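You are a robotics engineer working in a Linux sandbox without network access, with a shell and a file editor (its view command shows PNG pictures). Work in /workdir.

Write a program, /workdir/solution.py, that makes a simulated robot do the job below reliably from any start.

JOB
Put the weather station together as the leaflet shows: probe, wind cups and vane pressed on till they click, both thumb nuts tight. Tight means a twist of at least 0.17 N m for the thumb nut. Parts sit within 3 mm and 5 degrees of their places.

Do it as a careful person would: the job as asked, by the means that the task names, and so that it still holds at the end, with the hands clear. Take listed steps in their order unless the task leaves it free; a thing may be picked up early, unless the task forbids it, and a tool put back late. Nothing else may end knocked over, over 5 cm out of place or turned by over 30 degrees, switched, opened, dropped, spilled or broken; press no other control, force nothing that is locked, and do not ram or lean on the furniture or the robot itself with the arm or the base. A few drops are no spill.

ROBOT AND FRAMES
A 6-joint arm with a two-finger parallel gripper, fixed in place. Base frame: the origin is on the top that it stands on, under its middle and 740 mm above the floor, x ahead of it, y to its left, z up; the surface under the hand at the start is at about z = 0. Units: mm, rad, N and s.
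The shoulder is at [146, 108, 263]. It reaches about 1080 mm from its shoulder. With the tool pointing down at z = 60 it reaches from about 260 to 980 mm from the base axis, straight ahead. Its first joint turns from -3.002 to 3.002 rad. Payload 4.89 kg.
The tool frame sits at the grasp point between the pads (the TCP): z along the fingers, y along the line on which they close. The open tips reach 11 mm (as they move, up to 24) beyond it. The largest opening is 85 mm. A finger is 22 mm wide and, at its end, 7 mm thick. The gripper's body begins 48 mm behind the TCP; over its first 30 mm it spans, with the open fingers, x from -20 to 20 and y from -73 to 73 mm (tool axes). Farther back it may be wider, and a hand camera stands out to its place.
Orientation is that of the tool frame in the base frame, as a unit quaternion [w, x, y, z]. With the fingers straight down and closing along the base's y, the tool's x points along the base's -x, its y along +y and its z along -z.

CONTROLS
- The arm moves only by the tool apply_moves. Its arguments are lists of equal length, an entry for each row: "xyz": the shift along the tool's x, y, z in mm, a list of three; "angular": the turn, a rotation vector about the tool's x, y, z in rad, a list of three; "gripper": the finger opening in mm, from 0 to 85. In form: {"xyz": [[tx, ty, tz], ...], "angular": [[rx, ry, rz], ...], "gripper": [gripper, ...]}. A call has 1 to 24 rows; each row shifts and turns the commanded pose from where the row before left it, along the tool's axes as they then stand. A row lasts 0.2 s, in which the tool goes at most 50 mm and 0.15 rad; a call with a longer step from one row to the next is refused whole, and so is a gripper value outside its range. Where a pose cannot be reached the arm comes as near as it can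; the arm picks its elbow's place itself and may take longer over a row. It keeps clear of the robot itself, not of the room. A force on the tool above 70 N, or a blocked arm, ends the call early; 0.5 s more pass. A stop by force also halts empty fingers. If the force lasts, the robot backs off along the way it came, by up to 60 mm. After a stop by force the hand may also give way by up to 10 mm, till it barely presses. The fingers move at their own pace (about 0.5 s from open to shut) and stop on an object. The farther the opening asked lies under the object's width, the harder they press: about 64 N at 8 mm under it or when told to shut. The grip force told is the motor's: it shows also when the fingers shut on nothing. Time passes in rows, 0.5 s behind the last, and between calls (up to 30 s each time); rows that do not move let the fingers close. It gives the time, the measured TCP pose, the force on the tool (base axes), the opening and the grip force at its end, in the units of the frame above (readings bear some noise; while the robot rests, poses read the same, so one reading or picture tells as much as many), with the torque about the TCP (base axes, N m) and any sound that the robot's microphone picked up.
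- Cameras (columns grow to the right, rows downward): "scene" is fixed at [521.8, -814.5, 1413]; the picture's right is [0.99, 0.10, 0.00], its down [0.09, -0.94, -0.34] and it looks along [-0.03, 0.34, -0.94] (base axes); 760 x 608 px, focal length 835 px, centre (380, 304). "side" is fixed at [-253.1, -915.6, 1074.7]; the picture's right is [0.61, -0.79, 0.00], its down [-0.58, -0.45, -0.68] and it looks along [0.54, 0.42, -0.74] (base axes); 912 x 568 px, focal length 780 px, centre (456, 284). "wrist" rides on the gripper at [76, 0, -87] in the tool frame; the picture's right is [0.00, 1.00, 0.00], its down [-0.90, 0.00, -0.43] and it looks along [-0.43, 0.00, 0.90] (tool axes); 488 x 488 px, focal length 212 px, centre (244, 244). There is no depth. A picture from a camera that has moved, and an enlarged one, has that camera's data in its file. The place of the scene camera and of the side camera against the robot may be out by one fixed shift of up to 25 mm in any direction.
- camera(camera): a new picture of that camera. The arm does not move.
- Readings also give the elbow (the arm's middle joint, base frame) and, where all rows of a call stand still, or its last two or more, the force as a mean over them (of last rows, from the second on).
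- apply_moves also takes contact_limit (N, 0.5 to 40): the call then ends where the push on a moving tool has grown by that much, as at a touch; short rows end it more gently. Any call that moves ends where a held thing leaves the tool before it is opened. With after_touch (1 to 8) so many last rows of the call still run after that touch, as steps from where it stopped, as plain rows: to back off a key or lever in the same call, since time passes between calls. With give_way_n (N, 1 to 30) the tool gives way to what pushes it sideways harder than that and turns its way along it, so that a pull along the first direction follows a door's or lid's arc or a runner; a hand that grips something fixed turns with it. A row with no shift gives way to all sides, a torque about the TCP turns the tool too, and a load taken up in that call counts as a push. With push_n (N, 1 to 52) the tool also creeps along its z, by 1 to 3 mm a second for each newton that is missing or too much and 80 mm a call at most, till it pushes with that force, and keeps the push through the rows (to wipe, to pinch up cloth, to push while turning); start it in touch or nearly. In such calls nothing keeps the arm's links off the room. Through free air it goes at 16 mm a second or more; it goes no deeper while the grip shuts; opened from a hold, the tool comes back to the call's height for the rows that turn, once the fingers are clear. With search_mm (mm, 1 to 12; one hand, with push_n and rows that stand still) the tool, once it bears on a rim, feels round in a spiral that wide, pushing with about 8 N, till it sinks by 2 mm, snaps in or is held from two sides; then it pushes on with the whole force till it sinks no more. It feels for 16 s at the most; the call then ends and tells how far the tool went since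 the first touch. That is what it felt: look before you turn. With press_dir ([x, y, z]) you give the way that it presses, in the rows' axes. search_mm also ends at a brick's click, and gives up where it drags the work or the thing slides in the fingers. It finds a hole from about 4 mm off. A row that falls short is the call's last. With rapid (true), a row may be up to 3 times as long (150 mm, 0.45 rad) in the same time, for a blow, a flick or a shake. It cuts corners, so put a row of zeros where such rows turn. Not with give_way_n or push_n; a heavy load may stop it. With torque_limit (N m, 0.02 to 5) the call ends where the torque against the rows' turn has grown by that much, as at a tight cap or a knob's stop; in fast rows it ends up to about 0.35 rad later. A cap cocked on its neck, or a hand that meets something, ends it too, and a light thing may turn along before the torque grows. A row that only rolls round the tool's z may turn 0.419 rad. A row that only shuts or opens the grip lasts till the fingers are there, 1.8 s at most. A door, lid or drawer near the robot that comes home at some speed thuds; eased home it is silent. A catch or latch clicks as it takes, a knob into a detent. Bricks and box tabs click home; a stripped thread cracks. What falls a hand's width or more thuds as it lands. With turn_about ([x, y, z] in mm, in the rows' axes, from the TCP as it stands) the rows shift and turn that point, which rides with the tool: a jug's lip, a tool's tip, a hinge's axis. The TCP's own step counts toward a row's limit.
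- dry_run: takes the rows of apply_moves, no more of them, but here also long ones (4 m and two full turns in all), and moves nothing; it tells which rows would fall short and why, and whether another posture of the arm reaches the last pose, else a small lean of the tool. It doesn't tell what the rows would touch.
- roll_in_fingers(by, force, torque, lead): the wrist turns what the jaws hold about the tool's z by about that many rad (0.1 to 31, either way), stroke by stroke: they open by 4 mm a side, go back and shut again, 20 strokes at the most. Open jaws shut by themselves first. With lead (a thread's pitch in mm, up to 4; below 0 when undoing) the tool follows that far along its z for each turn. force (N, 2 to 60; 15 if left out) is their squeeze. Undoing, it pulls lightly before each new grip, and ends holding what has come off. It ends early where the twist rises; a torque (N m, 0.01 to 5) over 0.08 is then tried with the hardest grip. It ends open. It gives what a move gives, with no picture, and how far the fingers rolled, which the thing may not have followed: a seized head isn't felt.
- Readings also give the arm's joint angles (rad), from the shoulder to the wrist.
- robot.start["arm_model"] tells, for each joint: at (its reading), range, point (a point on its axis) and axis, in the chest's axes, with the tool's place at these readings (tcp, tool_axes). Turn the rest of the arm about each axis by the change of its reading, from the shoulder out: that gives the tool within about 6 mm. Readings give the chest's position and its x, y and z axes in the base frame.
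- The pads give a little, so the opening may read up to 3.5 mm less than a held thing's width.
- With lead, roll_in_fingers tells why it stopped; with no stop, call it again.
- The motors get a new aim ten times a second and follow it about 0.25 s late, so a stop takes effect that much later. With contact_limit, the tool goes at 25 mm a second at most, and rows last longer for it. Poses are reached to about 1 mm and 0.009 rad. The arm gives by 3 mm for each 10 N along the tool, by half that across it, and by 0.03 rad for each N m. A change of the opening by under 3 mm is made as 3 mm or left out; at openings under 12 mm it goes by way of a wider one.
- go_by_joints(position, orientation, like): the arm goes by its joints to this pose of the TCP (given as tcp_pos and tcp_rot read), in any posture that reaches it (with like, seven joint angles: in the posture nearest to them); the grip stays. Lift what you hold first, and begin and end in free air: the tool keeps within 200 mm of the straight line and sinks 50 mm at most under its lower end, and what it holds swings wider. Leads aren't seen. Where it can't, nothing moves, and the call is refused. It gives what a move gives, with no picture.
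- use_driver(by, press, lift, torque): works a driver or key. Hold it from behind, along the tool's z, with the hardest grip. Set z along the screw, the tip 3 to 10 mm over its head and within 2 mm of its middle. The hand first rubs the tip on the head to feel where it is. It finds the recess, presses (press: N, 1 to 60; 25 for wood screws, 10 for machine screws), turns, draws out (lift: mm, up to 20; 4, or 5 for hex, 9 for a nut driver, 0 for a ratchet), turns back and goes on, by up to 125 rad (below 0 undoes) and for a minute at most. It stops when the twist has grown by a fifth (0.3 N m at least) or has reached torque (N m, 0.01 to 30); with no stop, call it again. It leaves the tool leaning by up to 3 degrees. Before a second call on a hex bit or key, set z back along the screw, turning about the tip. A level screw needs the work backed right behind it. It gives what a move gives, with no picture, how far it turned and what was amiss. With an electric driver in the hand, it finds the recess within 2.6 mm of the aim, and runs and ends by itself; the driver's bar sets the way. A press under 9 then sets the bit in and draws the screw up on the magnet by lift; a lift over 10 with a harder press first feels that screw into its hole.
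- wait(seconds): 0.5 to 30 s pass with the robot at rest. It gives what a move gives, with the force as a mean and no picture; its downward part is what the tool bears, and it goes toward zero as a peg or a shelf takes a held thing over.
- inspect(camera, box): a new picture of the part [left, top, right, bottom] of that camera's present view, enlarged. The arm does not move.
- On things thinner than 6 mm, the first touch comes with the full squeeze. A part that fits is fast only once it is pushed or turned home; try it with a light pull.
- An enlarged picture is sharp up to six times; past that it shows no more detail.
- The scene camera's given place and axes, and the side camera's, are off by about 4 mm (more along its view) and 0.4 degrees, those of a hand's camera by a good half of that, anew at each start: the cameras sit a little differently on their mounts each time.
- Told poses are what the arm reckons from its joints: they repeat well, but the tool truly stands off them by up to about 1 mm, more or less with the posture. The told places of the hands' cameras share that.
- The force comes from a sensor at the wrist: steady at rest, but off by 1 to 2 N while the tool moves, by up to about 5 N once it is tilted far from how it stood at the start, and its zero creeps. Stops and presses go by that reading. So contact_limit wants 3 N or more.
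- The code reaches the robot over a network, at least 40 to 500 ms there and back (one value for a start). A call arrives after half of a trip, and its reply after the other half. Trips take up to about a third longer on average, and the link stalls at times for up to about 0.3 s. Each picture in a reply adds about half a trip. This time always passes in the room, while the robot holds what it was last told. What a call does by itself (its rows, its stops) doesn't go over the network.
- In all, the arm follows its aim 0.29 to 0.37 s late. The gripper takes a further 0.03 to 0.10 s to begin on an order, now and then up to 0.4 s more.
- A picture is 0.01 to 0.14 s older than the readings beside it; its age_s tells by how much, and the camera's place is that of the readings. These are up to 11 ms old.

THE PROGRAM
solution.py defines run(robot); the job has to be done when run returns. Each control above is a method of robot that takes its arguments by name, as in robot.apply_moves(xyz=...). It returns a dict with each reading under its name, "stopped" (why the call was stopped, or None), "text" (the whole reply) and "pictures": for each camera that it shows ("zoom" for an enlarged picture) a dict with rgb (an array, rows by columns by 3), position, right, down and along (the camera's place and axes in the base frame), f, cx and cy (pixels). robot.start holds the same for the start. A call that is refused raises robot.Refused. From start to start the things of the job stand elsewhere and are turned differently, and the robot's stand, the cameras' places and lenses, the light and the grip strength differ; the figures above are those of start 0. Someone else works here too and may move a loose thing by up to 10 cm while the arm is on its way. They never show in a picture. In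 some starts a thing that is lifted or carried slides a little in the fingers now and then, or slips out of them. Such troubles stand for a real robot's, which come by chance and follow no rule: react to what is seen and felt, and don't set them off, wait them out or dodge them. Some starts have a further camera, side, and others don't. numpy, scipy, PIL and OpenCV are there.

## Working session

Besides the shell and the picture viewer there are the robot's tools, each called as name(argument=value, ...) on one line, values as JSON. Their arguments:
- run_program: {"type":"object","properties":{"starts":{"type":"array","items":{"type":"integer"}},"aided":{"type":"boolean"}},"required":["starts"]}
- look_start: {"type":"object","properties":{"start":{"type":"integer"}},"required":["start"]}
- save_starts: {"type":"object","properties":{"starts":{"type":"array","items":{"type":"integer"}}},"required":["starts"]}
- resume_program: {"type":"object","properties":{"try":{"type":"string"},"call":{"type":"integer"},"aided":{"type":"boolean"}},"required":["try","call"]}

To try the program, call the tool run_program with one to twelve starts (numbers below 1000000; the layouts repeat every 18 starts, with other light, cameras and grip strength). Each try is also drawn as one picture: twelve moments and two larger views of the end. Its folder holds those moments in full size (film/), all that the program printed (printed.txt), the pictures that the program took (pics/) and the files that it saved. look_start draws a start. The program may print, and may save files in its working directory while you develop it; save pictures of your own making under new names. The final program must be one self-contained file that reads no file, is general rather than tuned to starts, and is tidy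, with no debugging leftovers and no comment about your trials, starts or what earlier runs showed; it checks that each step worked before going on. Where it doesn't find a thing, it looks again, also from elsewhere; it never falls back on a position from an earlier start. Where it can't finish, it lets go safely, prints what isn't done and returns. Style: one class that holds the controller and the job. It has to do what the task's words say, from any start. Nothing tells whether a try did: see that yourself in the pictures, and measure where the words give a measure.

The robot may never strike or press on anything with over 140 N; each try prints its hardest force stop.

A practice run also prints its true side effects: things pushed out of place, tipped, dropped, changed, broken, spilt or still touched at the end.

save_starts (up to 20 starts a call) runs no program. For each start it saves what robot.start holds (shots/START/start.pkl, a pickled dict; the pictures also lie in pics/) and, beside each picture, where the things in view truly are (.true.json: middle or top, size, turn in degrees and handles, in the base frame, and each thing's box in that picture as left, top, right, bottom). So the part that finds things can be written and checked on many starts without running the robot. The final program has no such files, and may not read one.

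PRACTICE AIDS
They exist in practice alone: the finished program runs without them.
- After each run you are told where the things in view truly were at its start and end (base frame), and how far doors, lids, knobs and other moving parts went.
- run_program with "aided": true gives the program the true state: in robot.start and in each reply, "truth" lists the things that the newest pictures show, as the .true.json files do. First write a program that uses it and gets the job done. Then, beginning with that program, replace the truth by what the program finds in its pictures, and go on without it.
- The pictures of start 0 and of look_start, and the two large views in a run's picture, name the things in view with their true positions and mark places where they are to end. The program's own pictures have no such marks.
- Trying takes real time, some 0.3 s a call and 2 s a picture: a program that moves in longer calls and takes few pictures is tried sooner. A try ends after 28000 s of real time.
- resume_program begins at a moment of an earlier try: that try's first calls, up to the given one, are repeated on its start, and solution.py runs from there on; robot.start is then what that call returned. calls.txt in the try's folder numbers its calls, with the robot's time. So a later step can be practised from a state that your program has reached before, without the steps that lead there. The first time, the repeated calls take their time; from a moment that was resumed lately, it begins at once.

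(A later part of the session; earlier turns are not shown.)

View /workdir/dev/view/scenes0.png

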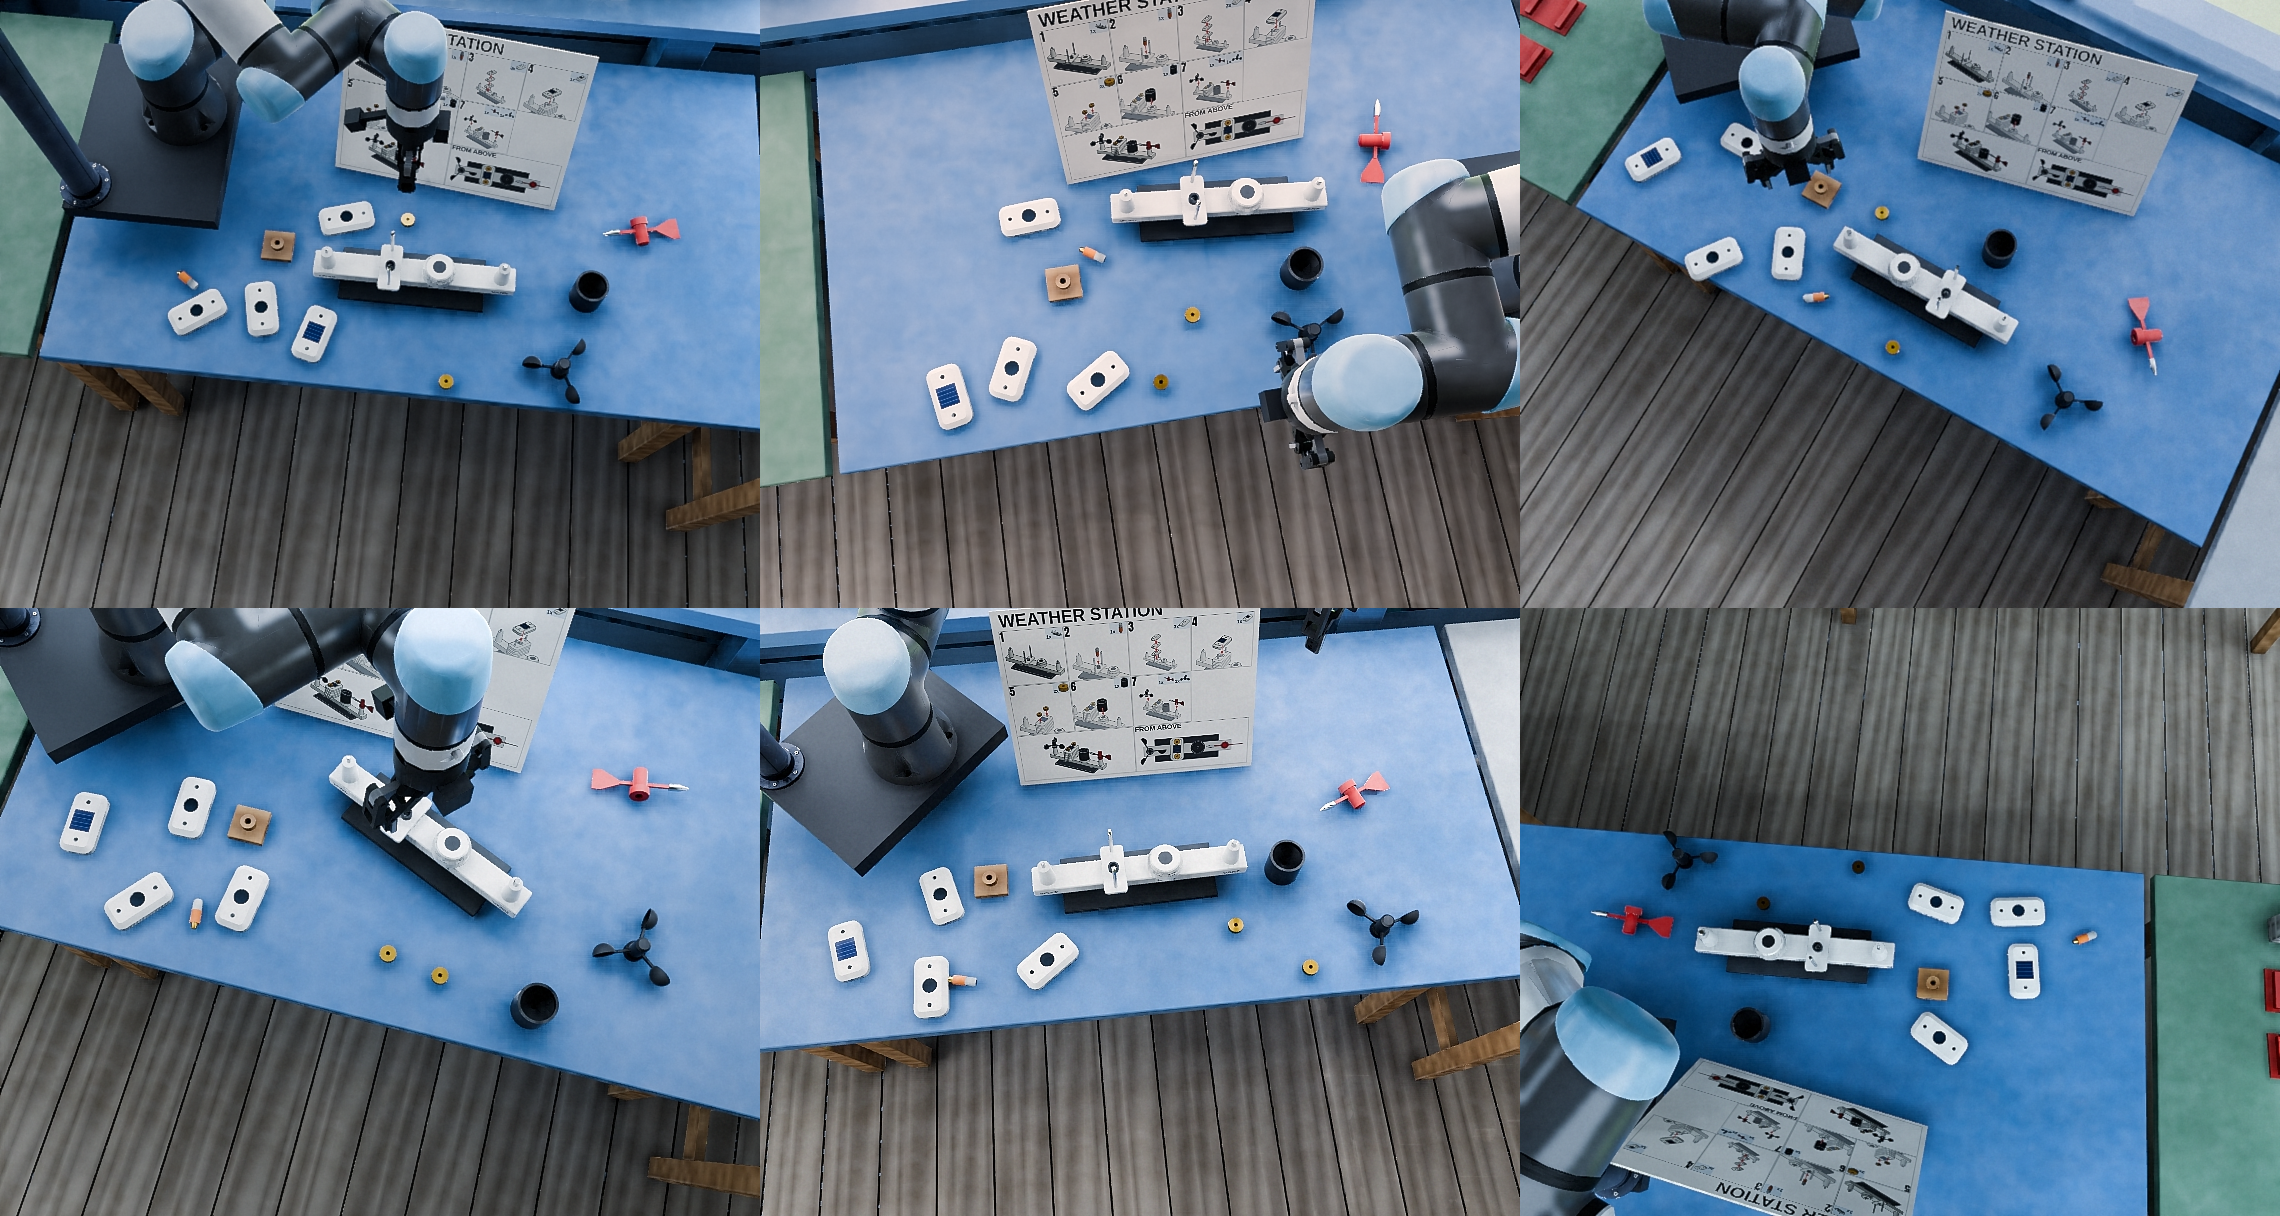

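View /workdir/dev/view/scenes1.png

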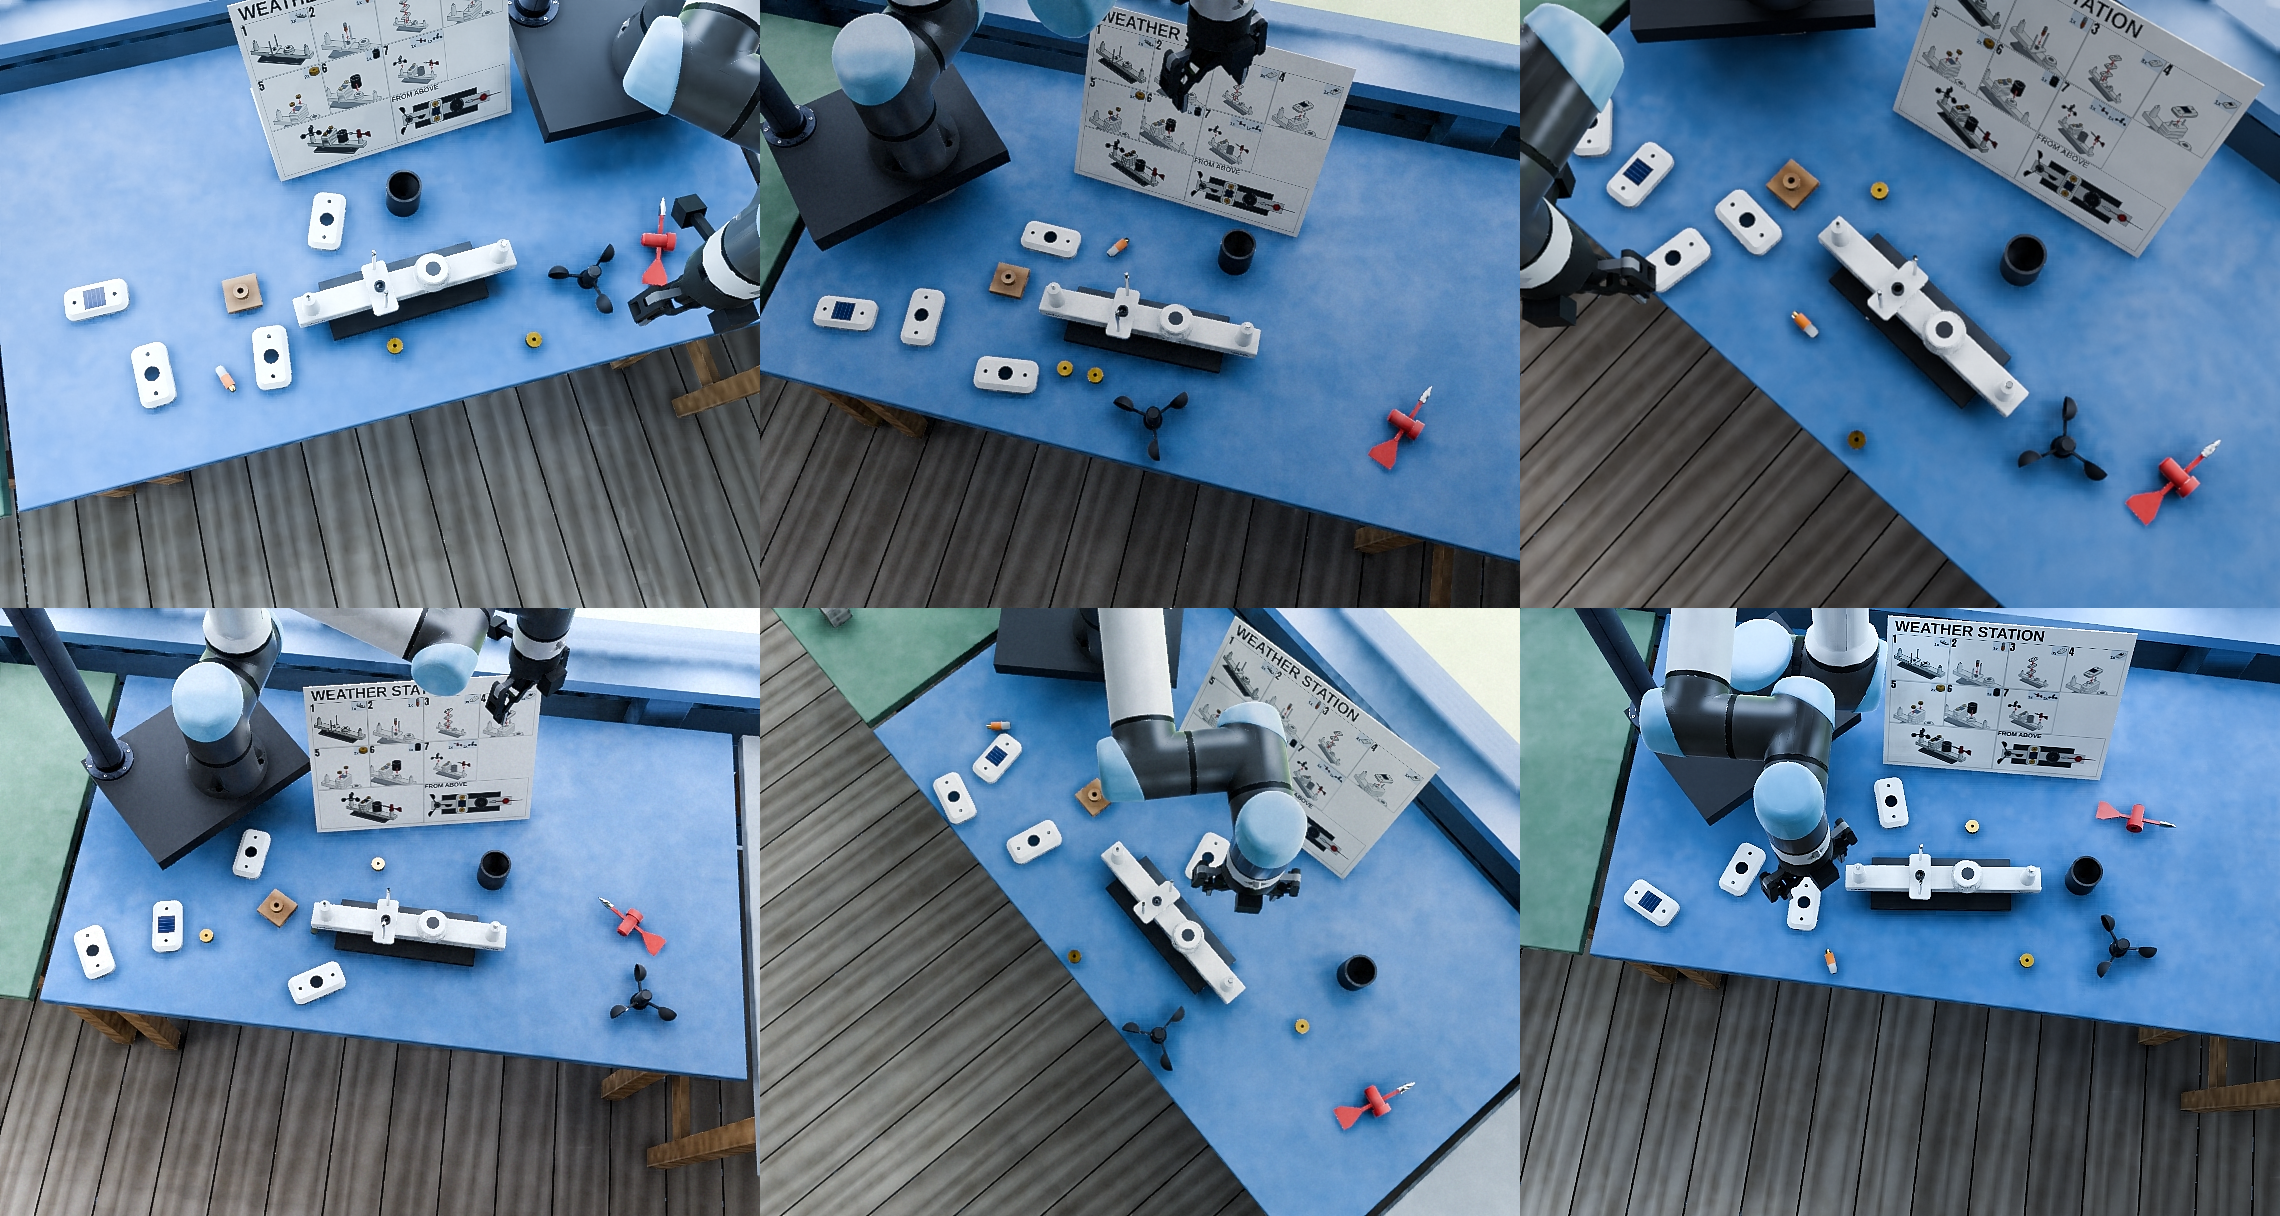

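View /workdir/dev/view/scenes2.png

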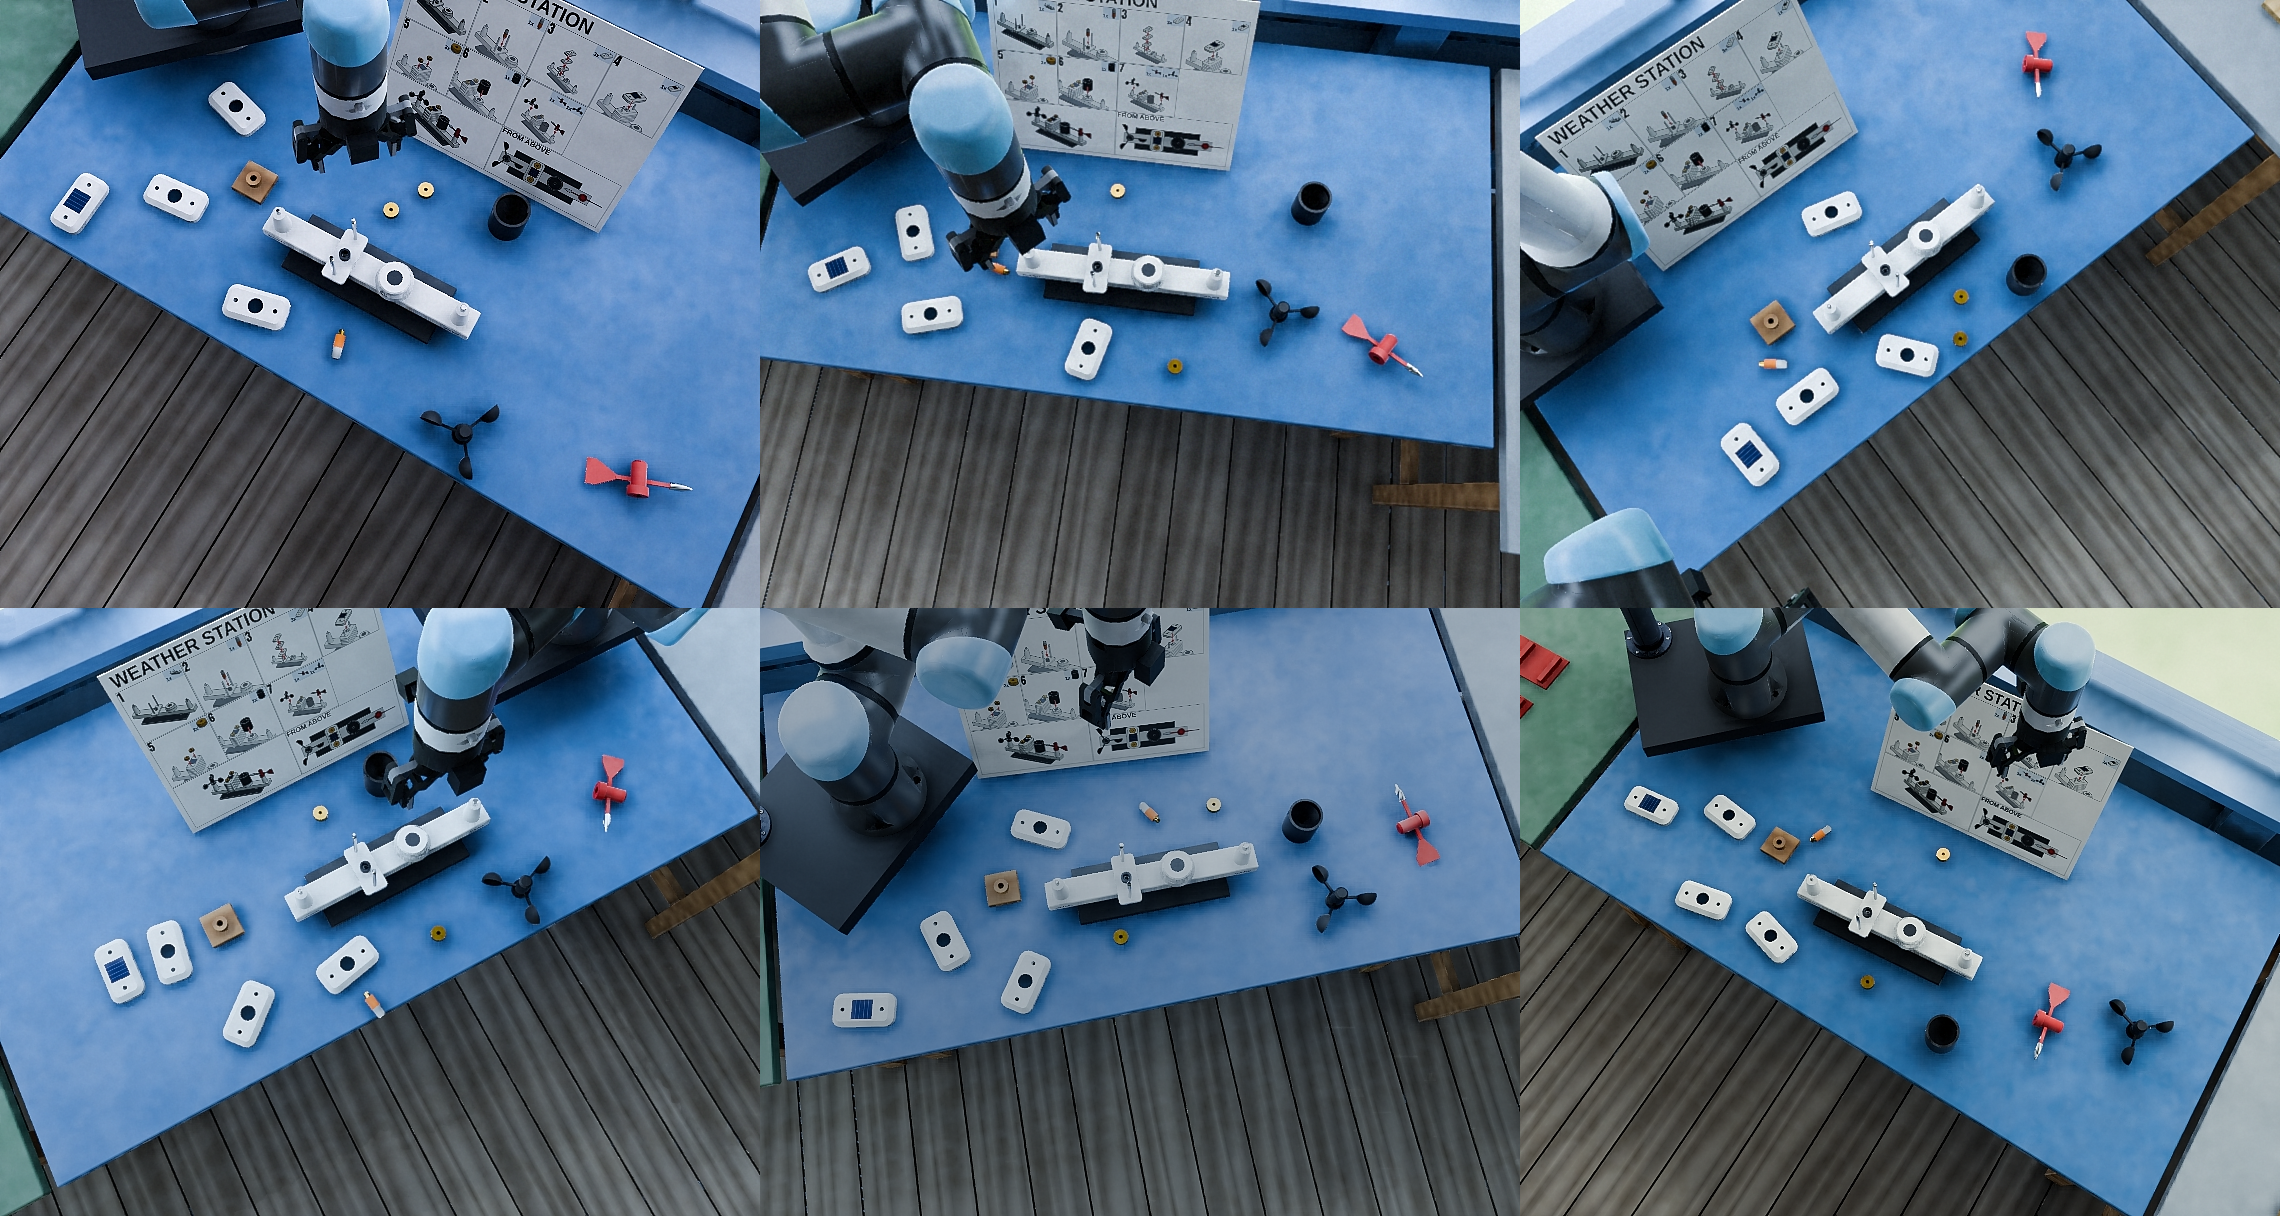

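```bash
cd /workdir; python3 -c "
import json,glob
for s in range(18):
    T={}
    L=[]
    for f in sorted(glob.glob(f'shots/{s}/pics/*.true.json')):
        for t in json.load(open(f))['things']:
            k=(t['name'],tuple(t['centre']))
            if k not in T: T[k]=t
    print(s, '; '.join(f\"{k[0].split()[-1]} {int(k[1][0])},{int(k[1][1])},{int(k[1][2])} y{int(t['yaw'])}\"+(f\" t{t['tilt']}\" if t['tilt'] else '') for k,t in T.items()))
"; python3 -c "import cv2,scipy,numpy; print(cv2.__version__,scipy.__version__,numpy.__version__)"; python3 -c "import torch"; python3 -c "import sklearn"; python3 -c "import matplotlib"; which gcc g++ cc
```

```text
0 base 503,-250,66 y0; plate 368,-141,8 y107; plate 238,-333,8 y13; plate 126,-351,8 y126; lid 338,-370,9 y165; funnel 812,-251,30 y124; probe 96,-292,8 y-34 t90; nut 481,-134,7 y-12; nut 575,-434,7 y-162; wheel 756,-392,25 y178; vane 908,-117,14 y15 t97; leaflet 553,37,133 y-7; holder 250,-210,12 y0
1 base 476,-229,66 y175; plate 792,-264,8 y-87; plate 717,28,8 y122; plate 851,-12,8 y-25; lid 955,16,9 y11; funnel 363,-97,30 y-173; probe 696,-183,8 y147 t90; nut 618,47,7 y18; nut 549,-53,7 y-97; wheel 368,21,25 y87; vane 184,-307,14 y77 t97
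2 base 600,122,66 y-136; plate 233,-118,8 y-47; plate 465,-98,8 y-110; plate 436,-232,8 y8; lid 213,-297,9 y15; funnel 571,272,30 y-2; probe 560,-70,8 y-99 t90; nut 438,89,7 y-120; nut 688,37,7 y0; wheel 871,290,25 y-53; vane 796,480,14 y171 t97; holder 361,-7,12 y45
3 base 529,215,66 y20; plate 287,-71,8 y46; plate 461,-73,8 y38; plate 384,-210,8 y4; lid 225,-228,9 y-132; funnel 827,210,30 y-163; probe 448,-145,8 y143 t90; nut 650,72,7 y-51; nut 718,121,7 y9; wheel 826,402,25 y126; vane 617,559,14 y-131 t97; leaflet 282,339,133 y42; holder 361,-7,12 y45
4 base 482,88,66 y46; plate 243,-151,8 y62; plate 460,-122,8 y172; plate 343,-274,8 y45; lid 194,-318,9 y58; funnel 660,256,30 y121; probe 375,-234,8 y33 t90; nut 798,140,7 y-83; nut 661,122,7 y-137; wheel 856,282,25 y61; vane 677,448,14 y71 t97; leaflet 281,309,133 y45
5 base 300,-398,66 y90; plate 164,-668,8 y147; plate 414,-645,8 y-16; plate 410,-800,8 y-174; lid 298,-815,9 y-85; funnel 156,-335,30 y26; probe 369,-925,8 y-65 t90; nut 471,-492,7 y178; nut 385,-321,7 y-115; wheel 467,-149,25 y41; vane 330,-81,14 y-94 t97; leaflet -42,-435,133 y79
6 base 318,-494,66 y92; plate 356,-910,8 y-87; plate 170,-589,8 y-111; plate 374,-726,8 y84; lid 212,-979,9 y-1; funnel 164,-456,30 y142; probe 391,-801,8 y-159 t90; nut 449,-318,7 y-178; nut 405,-534,7 y1; wheel 370,-214,25 y-109; vane 341,-70,14 y-22 t97
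7 base 523,185,66 y46; plate 291,126,8 y-46; plate 473,-52,8 y-37; plate 310,-126,8 y51; lid 238,-234,9 y142; funnel 488,381,30 y-88; probe 365,220,8 y-78 t90; nut 514,33,7 y-78; nut 549,70,7 y-147; wheel 670,106,25 y-24; vane 865,442,14 y-69 t97; leaflet 286,438,133 y40
8 base 576,163,66 y42; plate 242,-302,8 y90; plate 414,-73,8 y-51; plate 463,-179,8 y35; lid 328,-230,9 y-132; funnel 507,311,30 y18; probe 571,2,8 y41 t90; nut 735,65,7 y147; nut 381,119,7 y-122; wheel 773,349,25 y50; vane 813,484,14 y-53 t97; holder 361,-7,12 y45
9 base 511,78,66 y44; plate 196,-58,8 y39; plate 483,-115,8 y-15; plate 178,-402,8 y76; lid 220,-268,9 y56; funnel 520,279,30 y-23; probe 391,-43,8 y-148 t90; nut 283,-222,7 y-144; nut 367,120,7 y-51; wheel 887,329,25 y22; vane 756,412,14 y12 t97; leaflet 276,298,133 y56
10 base 597,160,66 y45; plate 463,218,8 y67; plate 461,-112,8 y35; plate 387,-275,8 y123; lid 298,-205,9 y-123; funnel 659,500,30 y-55; probe 231,-211,7 y-171 t90; nut 673,-12,7 y174; nut 761,411,7 y23; wheel 790,162,25 y146; vane 879,546,14 y-58 t97; leaflet 280,358,133 y55
11 base 483,65,66 y52; plate 296,88,8 y62; plate 356,-161,8 y46; plate 232,-214,8 y-155; lid 182,-385,9 y-71; funnel 634,275,30 y-107; probe 474,-187,8 y-21 t90; nut 430,179,7 y-66; nut 691,96,7 y-69; wheel 786,253,25 y47; vane 606,437,14 y-144 t97; holder 290,-78,12 y45
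12 base 567,131,66 y46; plate 222,-8,8 y118; plate 566,-51,8 y-31; plate 354,-136,8 y-40; lid 323,-288,9 y-134; funnel 533,366,30 y23; probe 656,58,8 y-27 t90; nut 466,193,7 y54; nut 447,256,7 y-175; wheel 849,200,25 y-7; vane 963,429,14 y-115 t97; holder 361,-7,12 y45; leaflet 371,422,133 y45
13 base 567,143,66 y45; plate 273,-95,8 y66; plate 629,22,8 y31; plate 417,-153,8 y-29; lid 250,-235,9 y167; funnel 665,482,30 y-124; probe 417,-18,8 y-149 t90; nut 431,235,7 y9; nut 741,118,7 y-131; wheel 786,326,25 y56; vane 933,414,14 y-169 t97; holder 361,-7,12 y45
14 base 315,490,66 y91; plate 442,395,8 y-51; plate 395,224,8 y179; plate 165,444,8 y-14; lid 414,96,9 y-86; funnel 460,633,30 y-161; probe 317,210,8 y51 t90; nut 420,528,7 y119; nut 475,482,7 y-91; wheel 322,828,25 y-174; vane 168,911,14 y141 t97
15 base 297,-462,66 y90; plate 260,-844,8 y82; plate 413,-599,8 y12; plate 410,-772,8 y41; lid 250,-927,9 y-91; funnel 155,-401,30 y-151; probe 490,-591,8 y9 t90; nut 163,-521,7 y-50; nut 438,-446,7 y-12; wheel 449,-290,25 y-8; vane 363,-71,14 y141 t97; leaflet -9,-518,133 y91
16 base 497,143,66 y45; plate 281,117,8 y108; plate 419,-115,8 y-168; plate 264,-135,8 y63; lid 225,-300,9 y125; funnel 656,372,30 y-129; probe 424,249,8 y168 t90; nut 510,323,7 y-4; nut 508,34,7 y-75; wheel 762,296,25 y157; vane 817,483,14 y-33 t97; leaflet 224,345,133 y41; holder 290,-7,12 y45
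17 base 578,155,66 y50; plate 279,-91,8 y-52; plate 538,-57,8 y119; plate 437,-167,8 y147; lid 220,-235,9 y141; funnel 789,201,30 y60; probe 356,73,8 y115 t90; nut 453,291,7 y10; nut 663,96,7 y41; wheel 870,533,25 y-33; vane 811,393,14 y145 t97; leaflet 347,410,133 y50
4.12.0 1.16.1 2.3.5Traceback (most recent call last):
  File "<string>", line 1, in <module>
    import torch
ModuleNotFoundError: No module named 'torch'
Traceback (most recent call last):
  File "<string>", line 1, in <module>
    import sklearn
ModuleNotFoundError: No module named 'sklearn'
Traceback (most recent call last):
  File "<string>", line 1, in <module>
    import matplotlib
ModuleNotFoundError: No module named 'matplotlib'
which: no gcc in (/usr/local/sbin:/usr/local/bin:/usr/sbin:/usr/bin:/sbin:/bin)
which: no g++ in (/usr/local/sbin:/usr/local/bin:/usr/sbin:/usr/bin:/sbin:/bin)
which: no cc in (/usr/local/sbin:/usr/local/bin:/usr/sbin:/usr/bin:/sbin:/bin)
```

```bash
cd /workdir; cat > solution.py <<'EOF'
import numpy as np
from PIL import Image
def run(robot):
    def z(name,cam,box):
        r=robot.inspect(camera=cam,box=box)
        p=r['pictures']['zoom']
        print(name,{k:(v if k!='rgb' else v.shape) for k,v in p.items()})
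        print(r['text'])
        Image.fromarray(p['rgb']).save(name+'.png')
    z('l1','scene',[220,0,370,110])
    z('l2','scene',[350,0,510,110])
    z('l3','scene',[220,70,380,180])
    z('l4','scene',[350,50,510,170])
    z('l5','scene',[220,0,510,180])
    z('b1','scene',[260,200,400,310])
    z('b2','scene',[370,200,500,300])
    print([m for m in dir(robot) if not m.startswith('_')])
EOF
python3 - <<'EOF'
import json
for s in (4,):
  for c in ('scene','side'):
    for t in json.load(open(f'/workdir/shots/{s}/pics/000_{c}.true.json'))['things']: print(c,t['name'],t['box'])
EOF
```

```text
scene weather station base [272, 221, 487, 306]
scene louver plate [160, 259, 204, 318]
scene louver plate [257, 325, 319, 382]
scene louver plate [154, 348, 189, 411]
scene solar lid [68, 313, 110, 375]
scene rain funnel [504, 231, 545, 278]
scene temperature probe [188, 367, 217, 378]
scene thumb nut [542, 351, 558, 368]
scene thumb nut [468, 310, 483, 326]
scene wind cup wheel [587, 291, 659, 358]
scene wind vane [560, 163, 630, 203]
scene weather station leaflet [229, 0, 500, 178]
side weather station base [417, 159, 516, 313]
side louver plate [384, 123, 428, 154]
side louver plate [351, 192, 400, 226]
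side louver plate [315, 139, 362, 167]
side solar lid [330, 93, 374, 121]
side rain funnel [498, 319, 535, 364]
side temperature probe [343, 157, 351, 175]
side thumb nut [418, 384, 432, 400]
side thumb nut [439, 316, 452, 330]
side wind cup wheel [445, 408, 515, 481]
side wind vane [585, 362, 662, 430]
side weather station leaflet [511, 33, 724, 301]
```

look_start(start=4)

```text
t: 0.0
tcp_pos: [541.9, 430.5, 352.9]
tcp_rot: [0.0, 0.0, 1.0, 0.0]
ft_force: [0.0, 0.0, 0.0]
torque: [0.0, 0.0, 0.0]
gripper_width: 85.3
gripper_force: 0.1
joint angles: [0.52, 0.351, 0.0, 1.393, 1.744, 1.571, 0.52]
elbow: [182.9, 78.9, 662.0]
chest position: [-0.1, -0.1, 262.8]
chest axes: [[1.0, 0.0, 0.0], [0.0, 1.0, 0.0], [0.0, 0.0, 1.0]]
pictures: runs/002_start4/pics/000_scene.png, runs/002_start4/pics/000_wrist.png, runs/002_start4/pics/000_side.png
```

run_program(starts=[4])

```text
start 4: the program ran to its end; ended at 3 s after 7 calls; force stops 0; side effects: none; picture: runs/003_start4/film.png
truly, at the start (base frame, mm): weather station base middle [482.0, 88.0, 66.0], turned 46.0 degrees; louver plate middle [243.0, -151.0, 8.0], turned 62.0 degrees; louver plate middle [460.0, -122.0, 8.0], turned 172.0 degrees; louver plate middle [343.0, -274.0, 8.0], turned 45.0 degrees; solar lid middle [194.0, -318.0, 9.0], turned 58.0 degrees; rain funnel middle [660.0, 256.0, 30.0], turned 121.0 degrees; temperature probe middle [375.0, -234.0, 8.0], turned 33.0 degrees; thumb nut middle [798.0, 140.0, 7.0], turned -83.0 degrees; thumb nut middle [661.0, 122.0, 7.0], turned -137.0 degrees; wind cup wheel middle [856.0, 282.0, 25.0], turned 61.0 degrees; wind vane middle [677.0, 448.0, 14.0], turned 71.0 degrees; weather station leaflet middle [281.0, 309.0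, 133.0], turned 45.0 degrees
truly, at the end (base frame, mm): weather station base middle [482.0, 88.0, 66.0], turned 46.0 degrees; louver plate middle [243.0, -151.0, 8.0], turned 62.0 degrees; louver plate middle [460.0, -122.0, 8.0], turned 172.0 degrees; louver plate middle [343.0, -274.0, 8.0], turned 45.0 degrees; solar lid middle [194.0, -318.0, 9.0], turned 58.0 degrees; rain funnel middle [660.0, 256.0, 30.0], turned 121.0 degrees; temperature probe middle [375.0, -234.0, 8.0], turned 33.0 degrees; thumb nut middle [798.0, 140.0, 7.0], turned -83.0 degrees; thumb nut middle [661.0, 122.0, 7.0], turned -137.0 degrees; wind cup wheel middle [856.0, 282.0, 25.0], turned 61.0 degrees; wind vane middle [677.0, 448.0, 14.0], turned 71.0 degrees; weather station leaflet middle [281.0, 309.0, 133.0], turned 45.0 degrees
l1 {'position': array([ 774.3, -280.8, 1093.6]), 'right': array([0.7766, 0.6301, 0.    ]), 'down': array([ 0.5901, -0.7273, -0.3503]), 'along': array([-0.2207,  0.272 , -0.9366]), 'f': 3485.8, 'cx': 810.7, 'cy': 1540.3, 'age_s': 0.023, 'rgb': (608, 760, 3)}
5.07 times; it has an f, cx and cy of its own
l2 {'position': array([ 774.3, -280.8, 1093.6]), 'right': array([0.7766, 0.6301, 0.    ]), 'down': array([ 0.5901, -0.7273, -0.3503]), 'along': array([-0.2207,  0.272 , -0.9366]), 'f': 3268.0, 'cx': 142.5, 'cy': 1444.0, 'age_s': 0.043, 'rgb': (608, 760, 3)}
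4.75 times; it has an f, cx and cy of its own
l3 {'position': array([ 774.3, -280.8, 1093.6]), 'right': array([0.7766, 0.6301, 0.    ]), 'down': array([ 0.5901, -0.7273, -0.3503]), 'along': array([-0.2207,  0.272 , -0.9366]), 'f': 3268.0, 'cx': 760.0, 'cy': 1154.2, 'age_s': 0.02, 'rgb': (608, 760, 3)}
4.75 times; it has an f, cx and cy of its own
l4 {'position': array([ 774.3, -280.8, 1093.6]), 'right': array([0.7766, 0.6301, 0.    ]), 'down': array([ 0.5901, -0.7273, -0.3503]), 'along': array([-0.2207,  0.272 , -0.9366]), 'f': 3268.0, 'cx': 142.5, 'cy': 1225.5, 'age_s': 0.02, 'rgb': (608, 760, 3)}
4.75 times; it has an f, cx and cy of its own
l5 {'position': array([ 774.3, -280.8, 1093.6]), 'right': array([0.7766, 0.6301, 0.    ]), 'down': array([ 0.5901, -0.7273, -0.3503]), 'along': array([-0.2207,  0.272 , -0.9366]), 'f': 1803.0, 'cx': 419.3, 'cy': 796.7, 'age_s': 0.033, 'rgb': (608, 760, 3)}
2.62 times; it has an f, cx and cy of its own
b1 {'position': array([ 774.3, -280.8, 1093.6]), 'right': array([0.7766, 0.6301, 0.    ]), 'down': array([ 0.5901, -0.7273, -0.3503]), 'along': array([-0.2207,  0.272 , -0.9366]), 'f': 3734.8, 'cx': 651.4, 'cy': 570.0, 'age_s': 0.047, 'rgb': (608, 760, 3)}
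5.43 times; it has an f, cx and cy of its own
b2 {'position': array([ 774.3, -280.8, 1093.6]), 'right': array([0.7766, 0.6301, 0.    ]), 'down': array([ 0.5901, -0.7273, -0.3503]), 'along': array([-0.2207,  0.272 , -0.9366]), 'f': 4022.1, 'cx': 58.5, 'cy': 619.7, 'age_s': 0.023, 'rgb': (608, 760, 3)}
5.85 times; it has an f, cx and cy of its own
['Refused', 'start']
```

```bash
cd /workdir; ls -R runs/003_start4; cat runs/003_start4/calls.txt; python3 -c "
from PIL import Image
import glob
d='runs/003_start4/'
W=Image.new('RGB',(760*2,608*2))
for i,n in enumerate(['l1','l2','l3','l4']):
    f=glob.glob(d+'**/'+n+'.png',recursive=True)[0]
    W.paste(Image.open(f),((i%2)*760,(i//2)*608))
W.save('dev/view/a.png')
W=Image.new('RGB',(760*2,608))
for i,n in enumerate(['b1','b2']):
    f=glob.glob(d+'**/'+n+'.png',recursive=True)[0]
    W.paste(Image.open(f),((i%2)*760,(i//2)*608))
W.save('dev/view/b.png')
"
```

```text
runs/003_start4:
b1.png
b2.png
calls.txt
film
film.png
l1.png
l2.png
l3.png
l4.png
l5.png
pics
printed.txt
solution.py

runs/003_start4/film:
00_0s.png
01_0s.png
02_0s.png
03_0s.png
04_0s.png
05_0s.png
06_3s.png
07_3s.png
08_3s.png
09_3s.png
10_3s.png
11_3s.png

runs/003_start4/pics:
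000_scene.json
000_scene.png
000_side.json
000_side.png
000_wrist.json
000_wrist.png
001_zoom.json
001_zoom.png
002_zoom.json
002_zoom.png
003_zoom.json
003_zoom.png
004_zoom.json
004_zoom.png
005_zoom.json
005_zoom.png
006_zoom.json
006_zoom.png
007_zoom.json
007_zoom.png
1 0.1 s inspect
2 0.5 s inspect
3 0.9 s inspect
4 1.3 s inspect
5 1.7 s inspect
6 2.1 s inspect
7 2.5 s inspect
```

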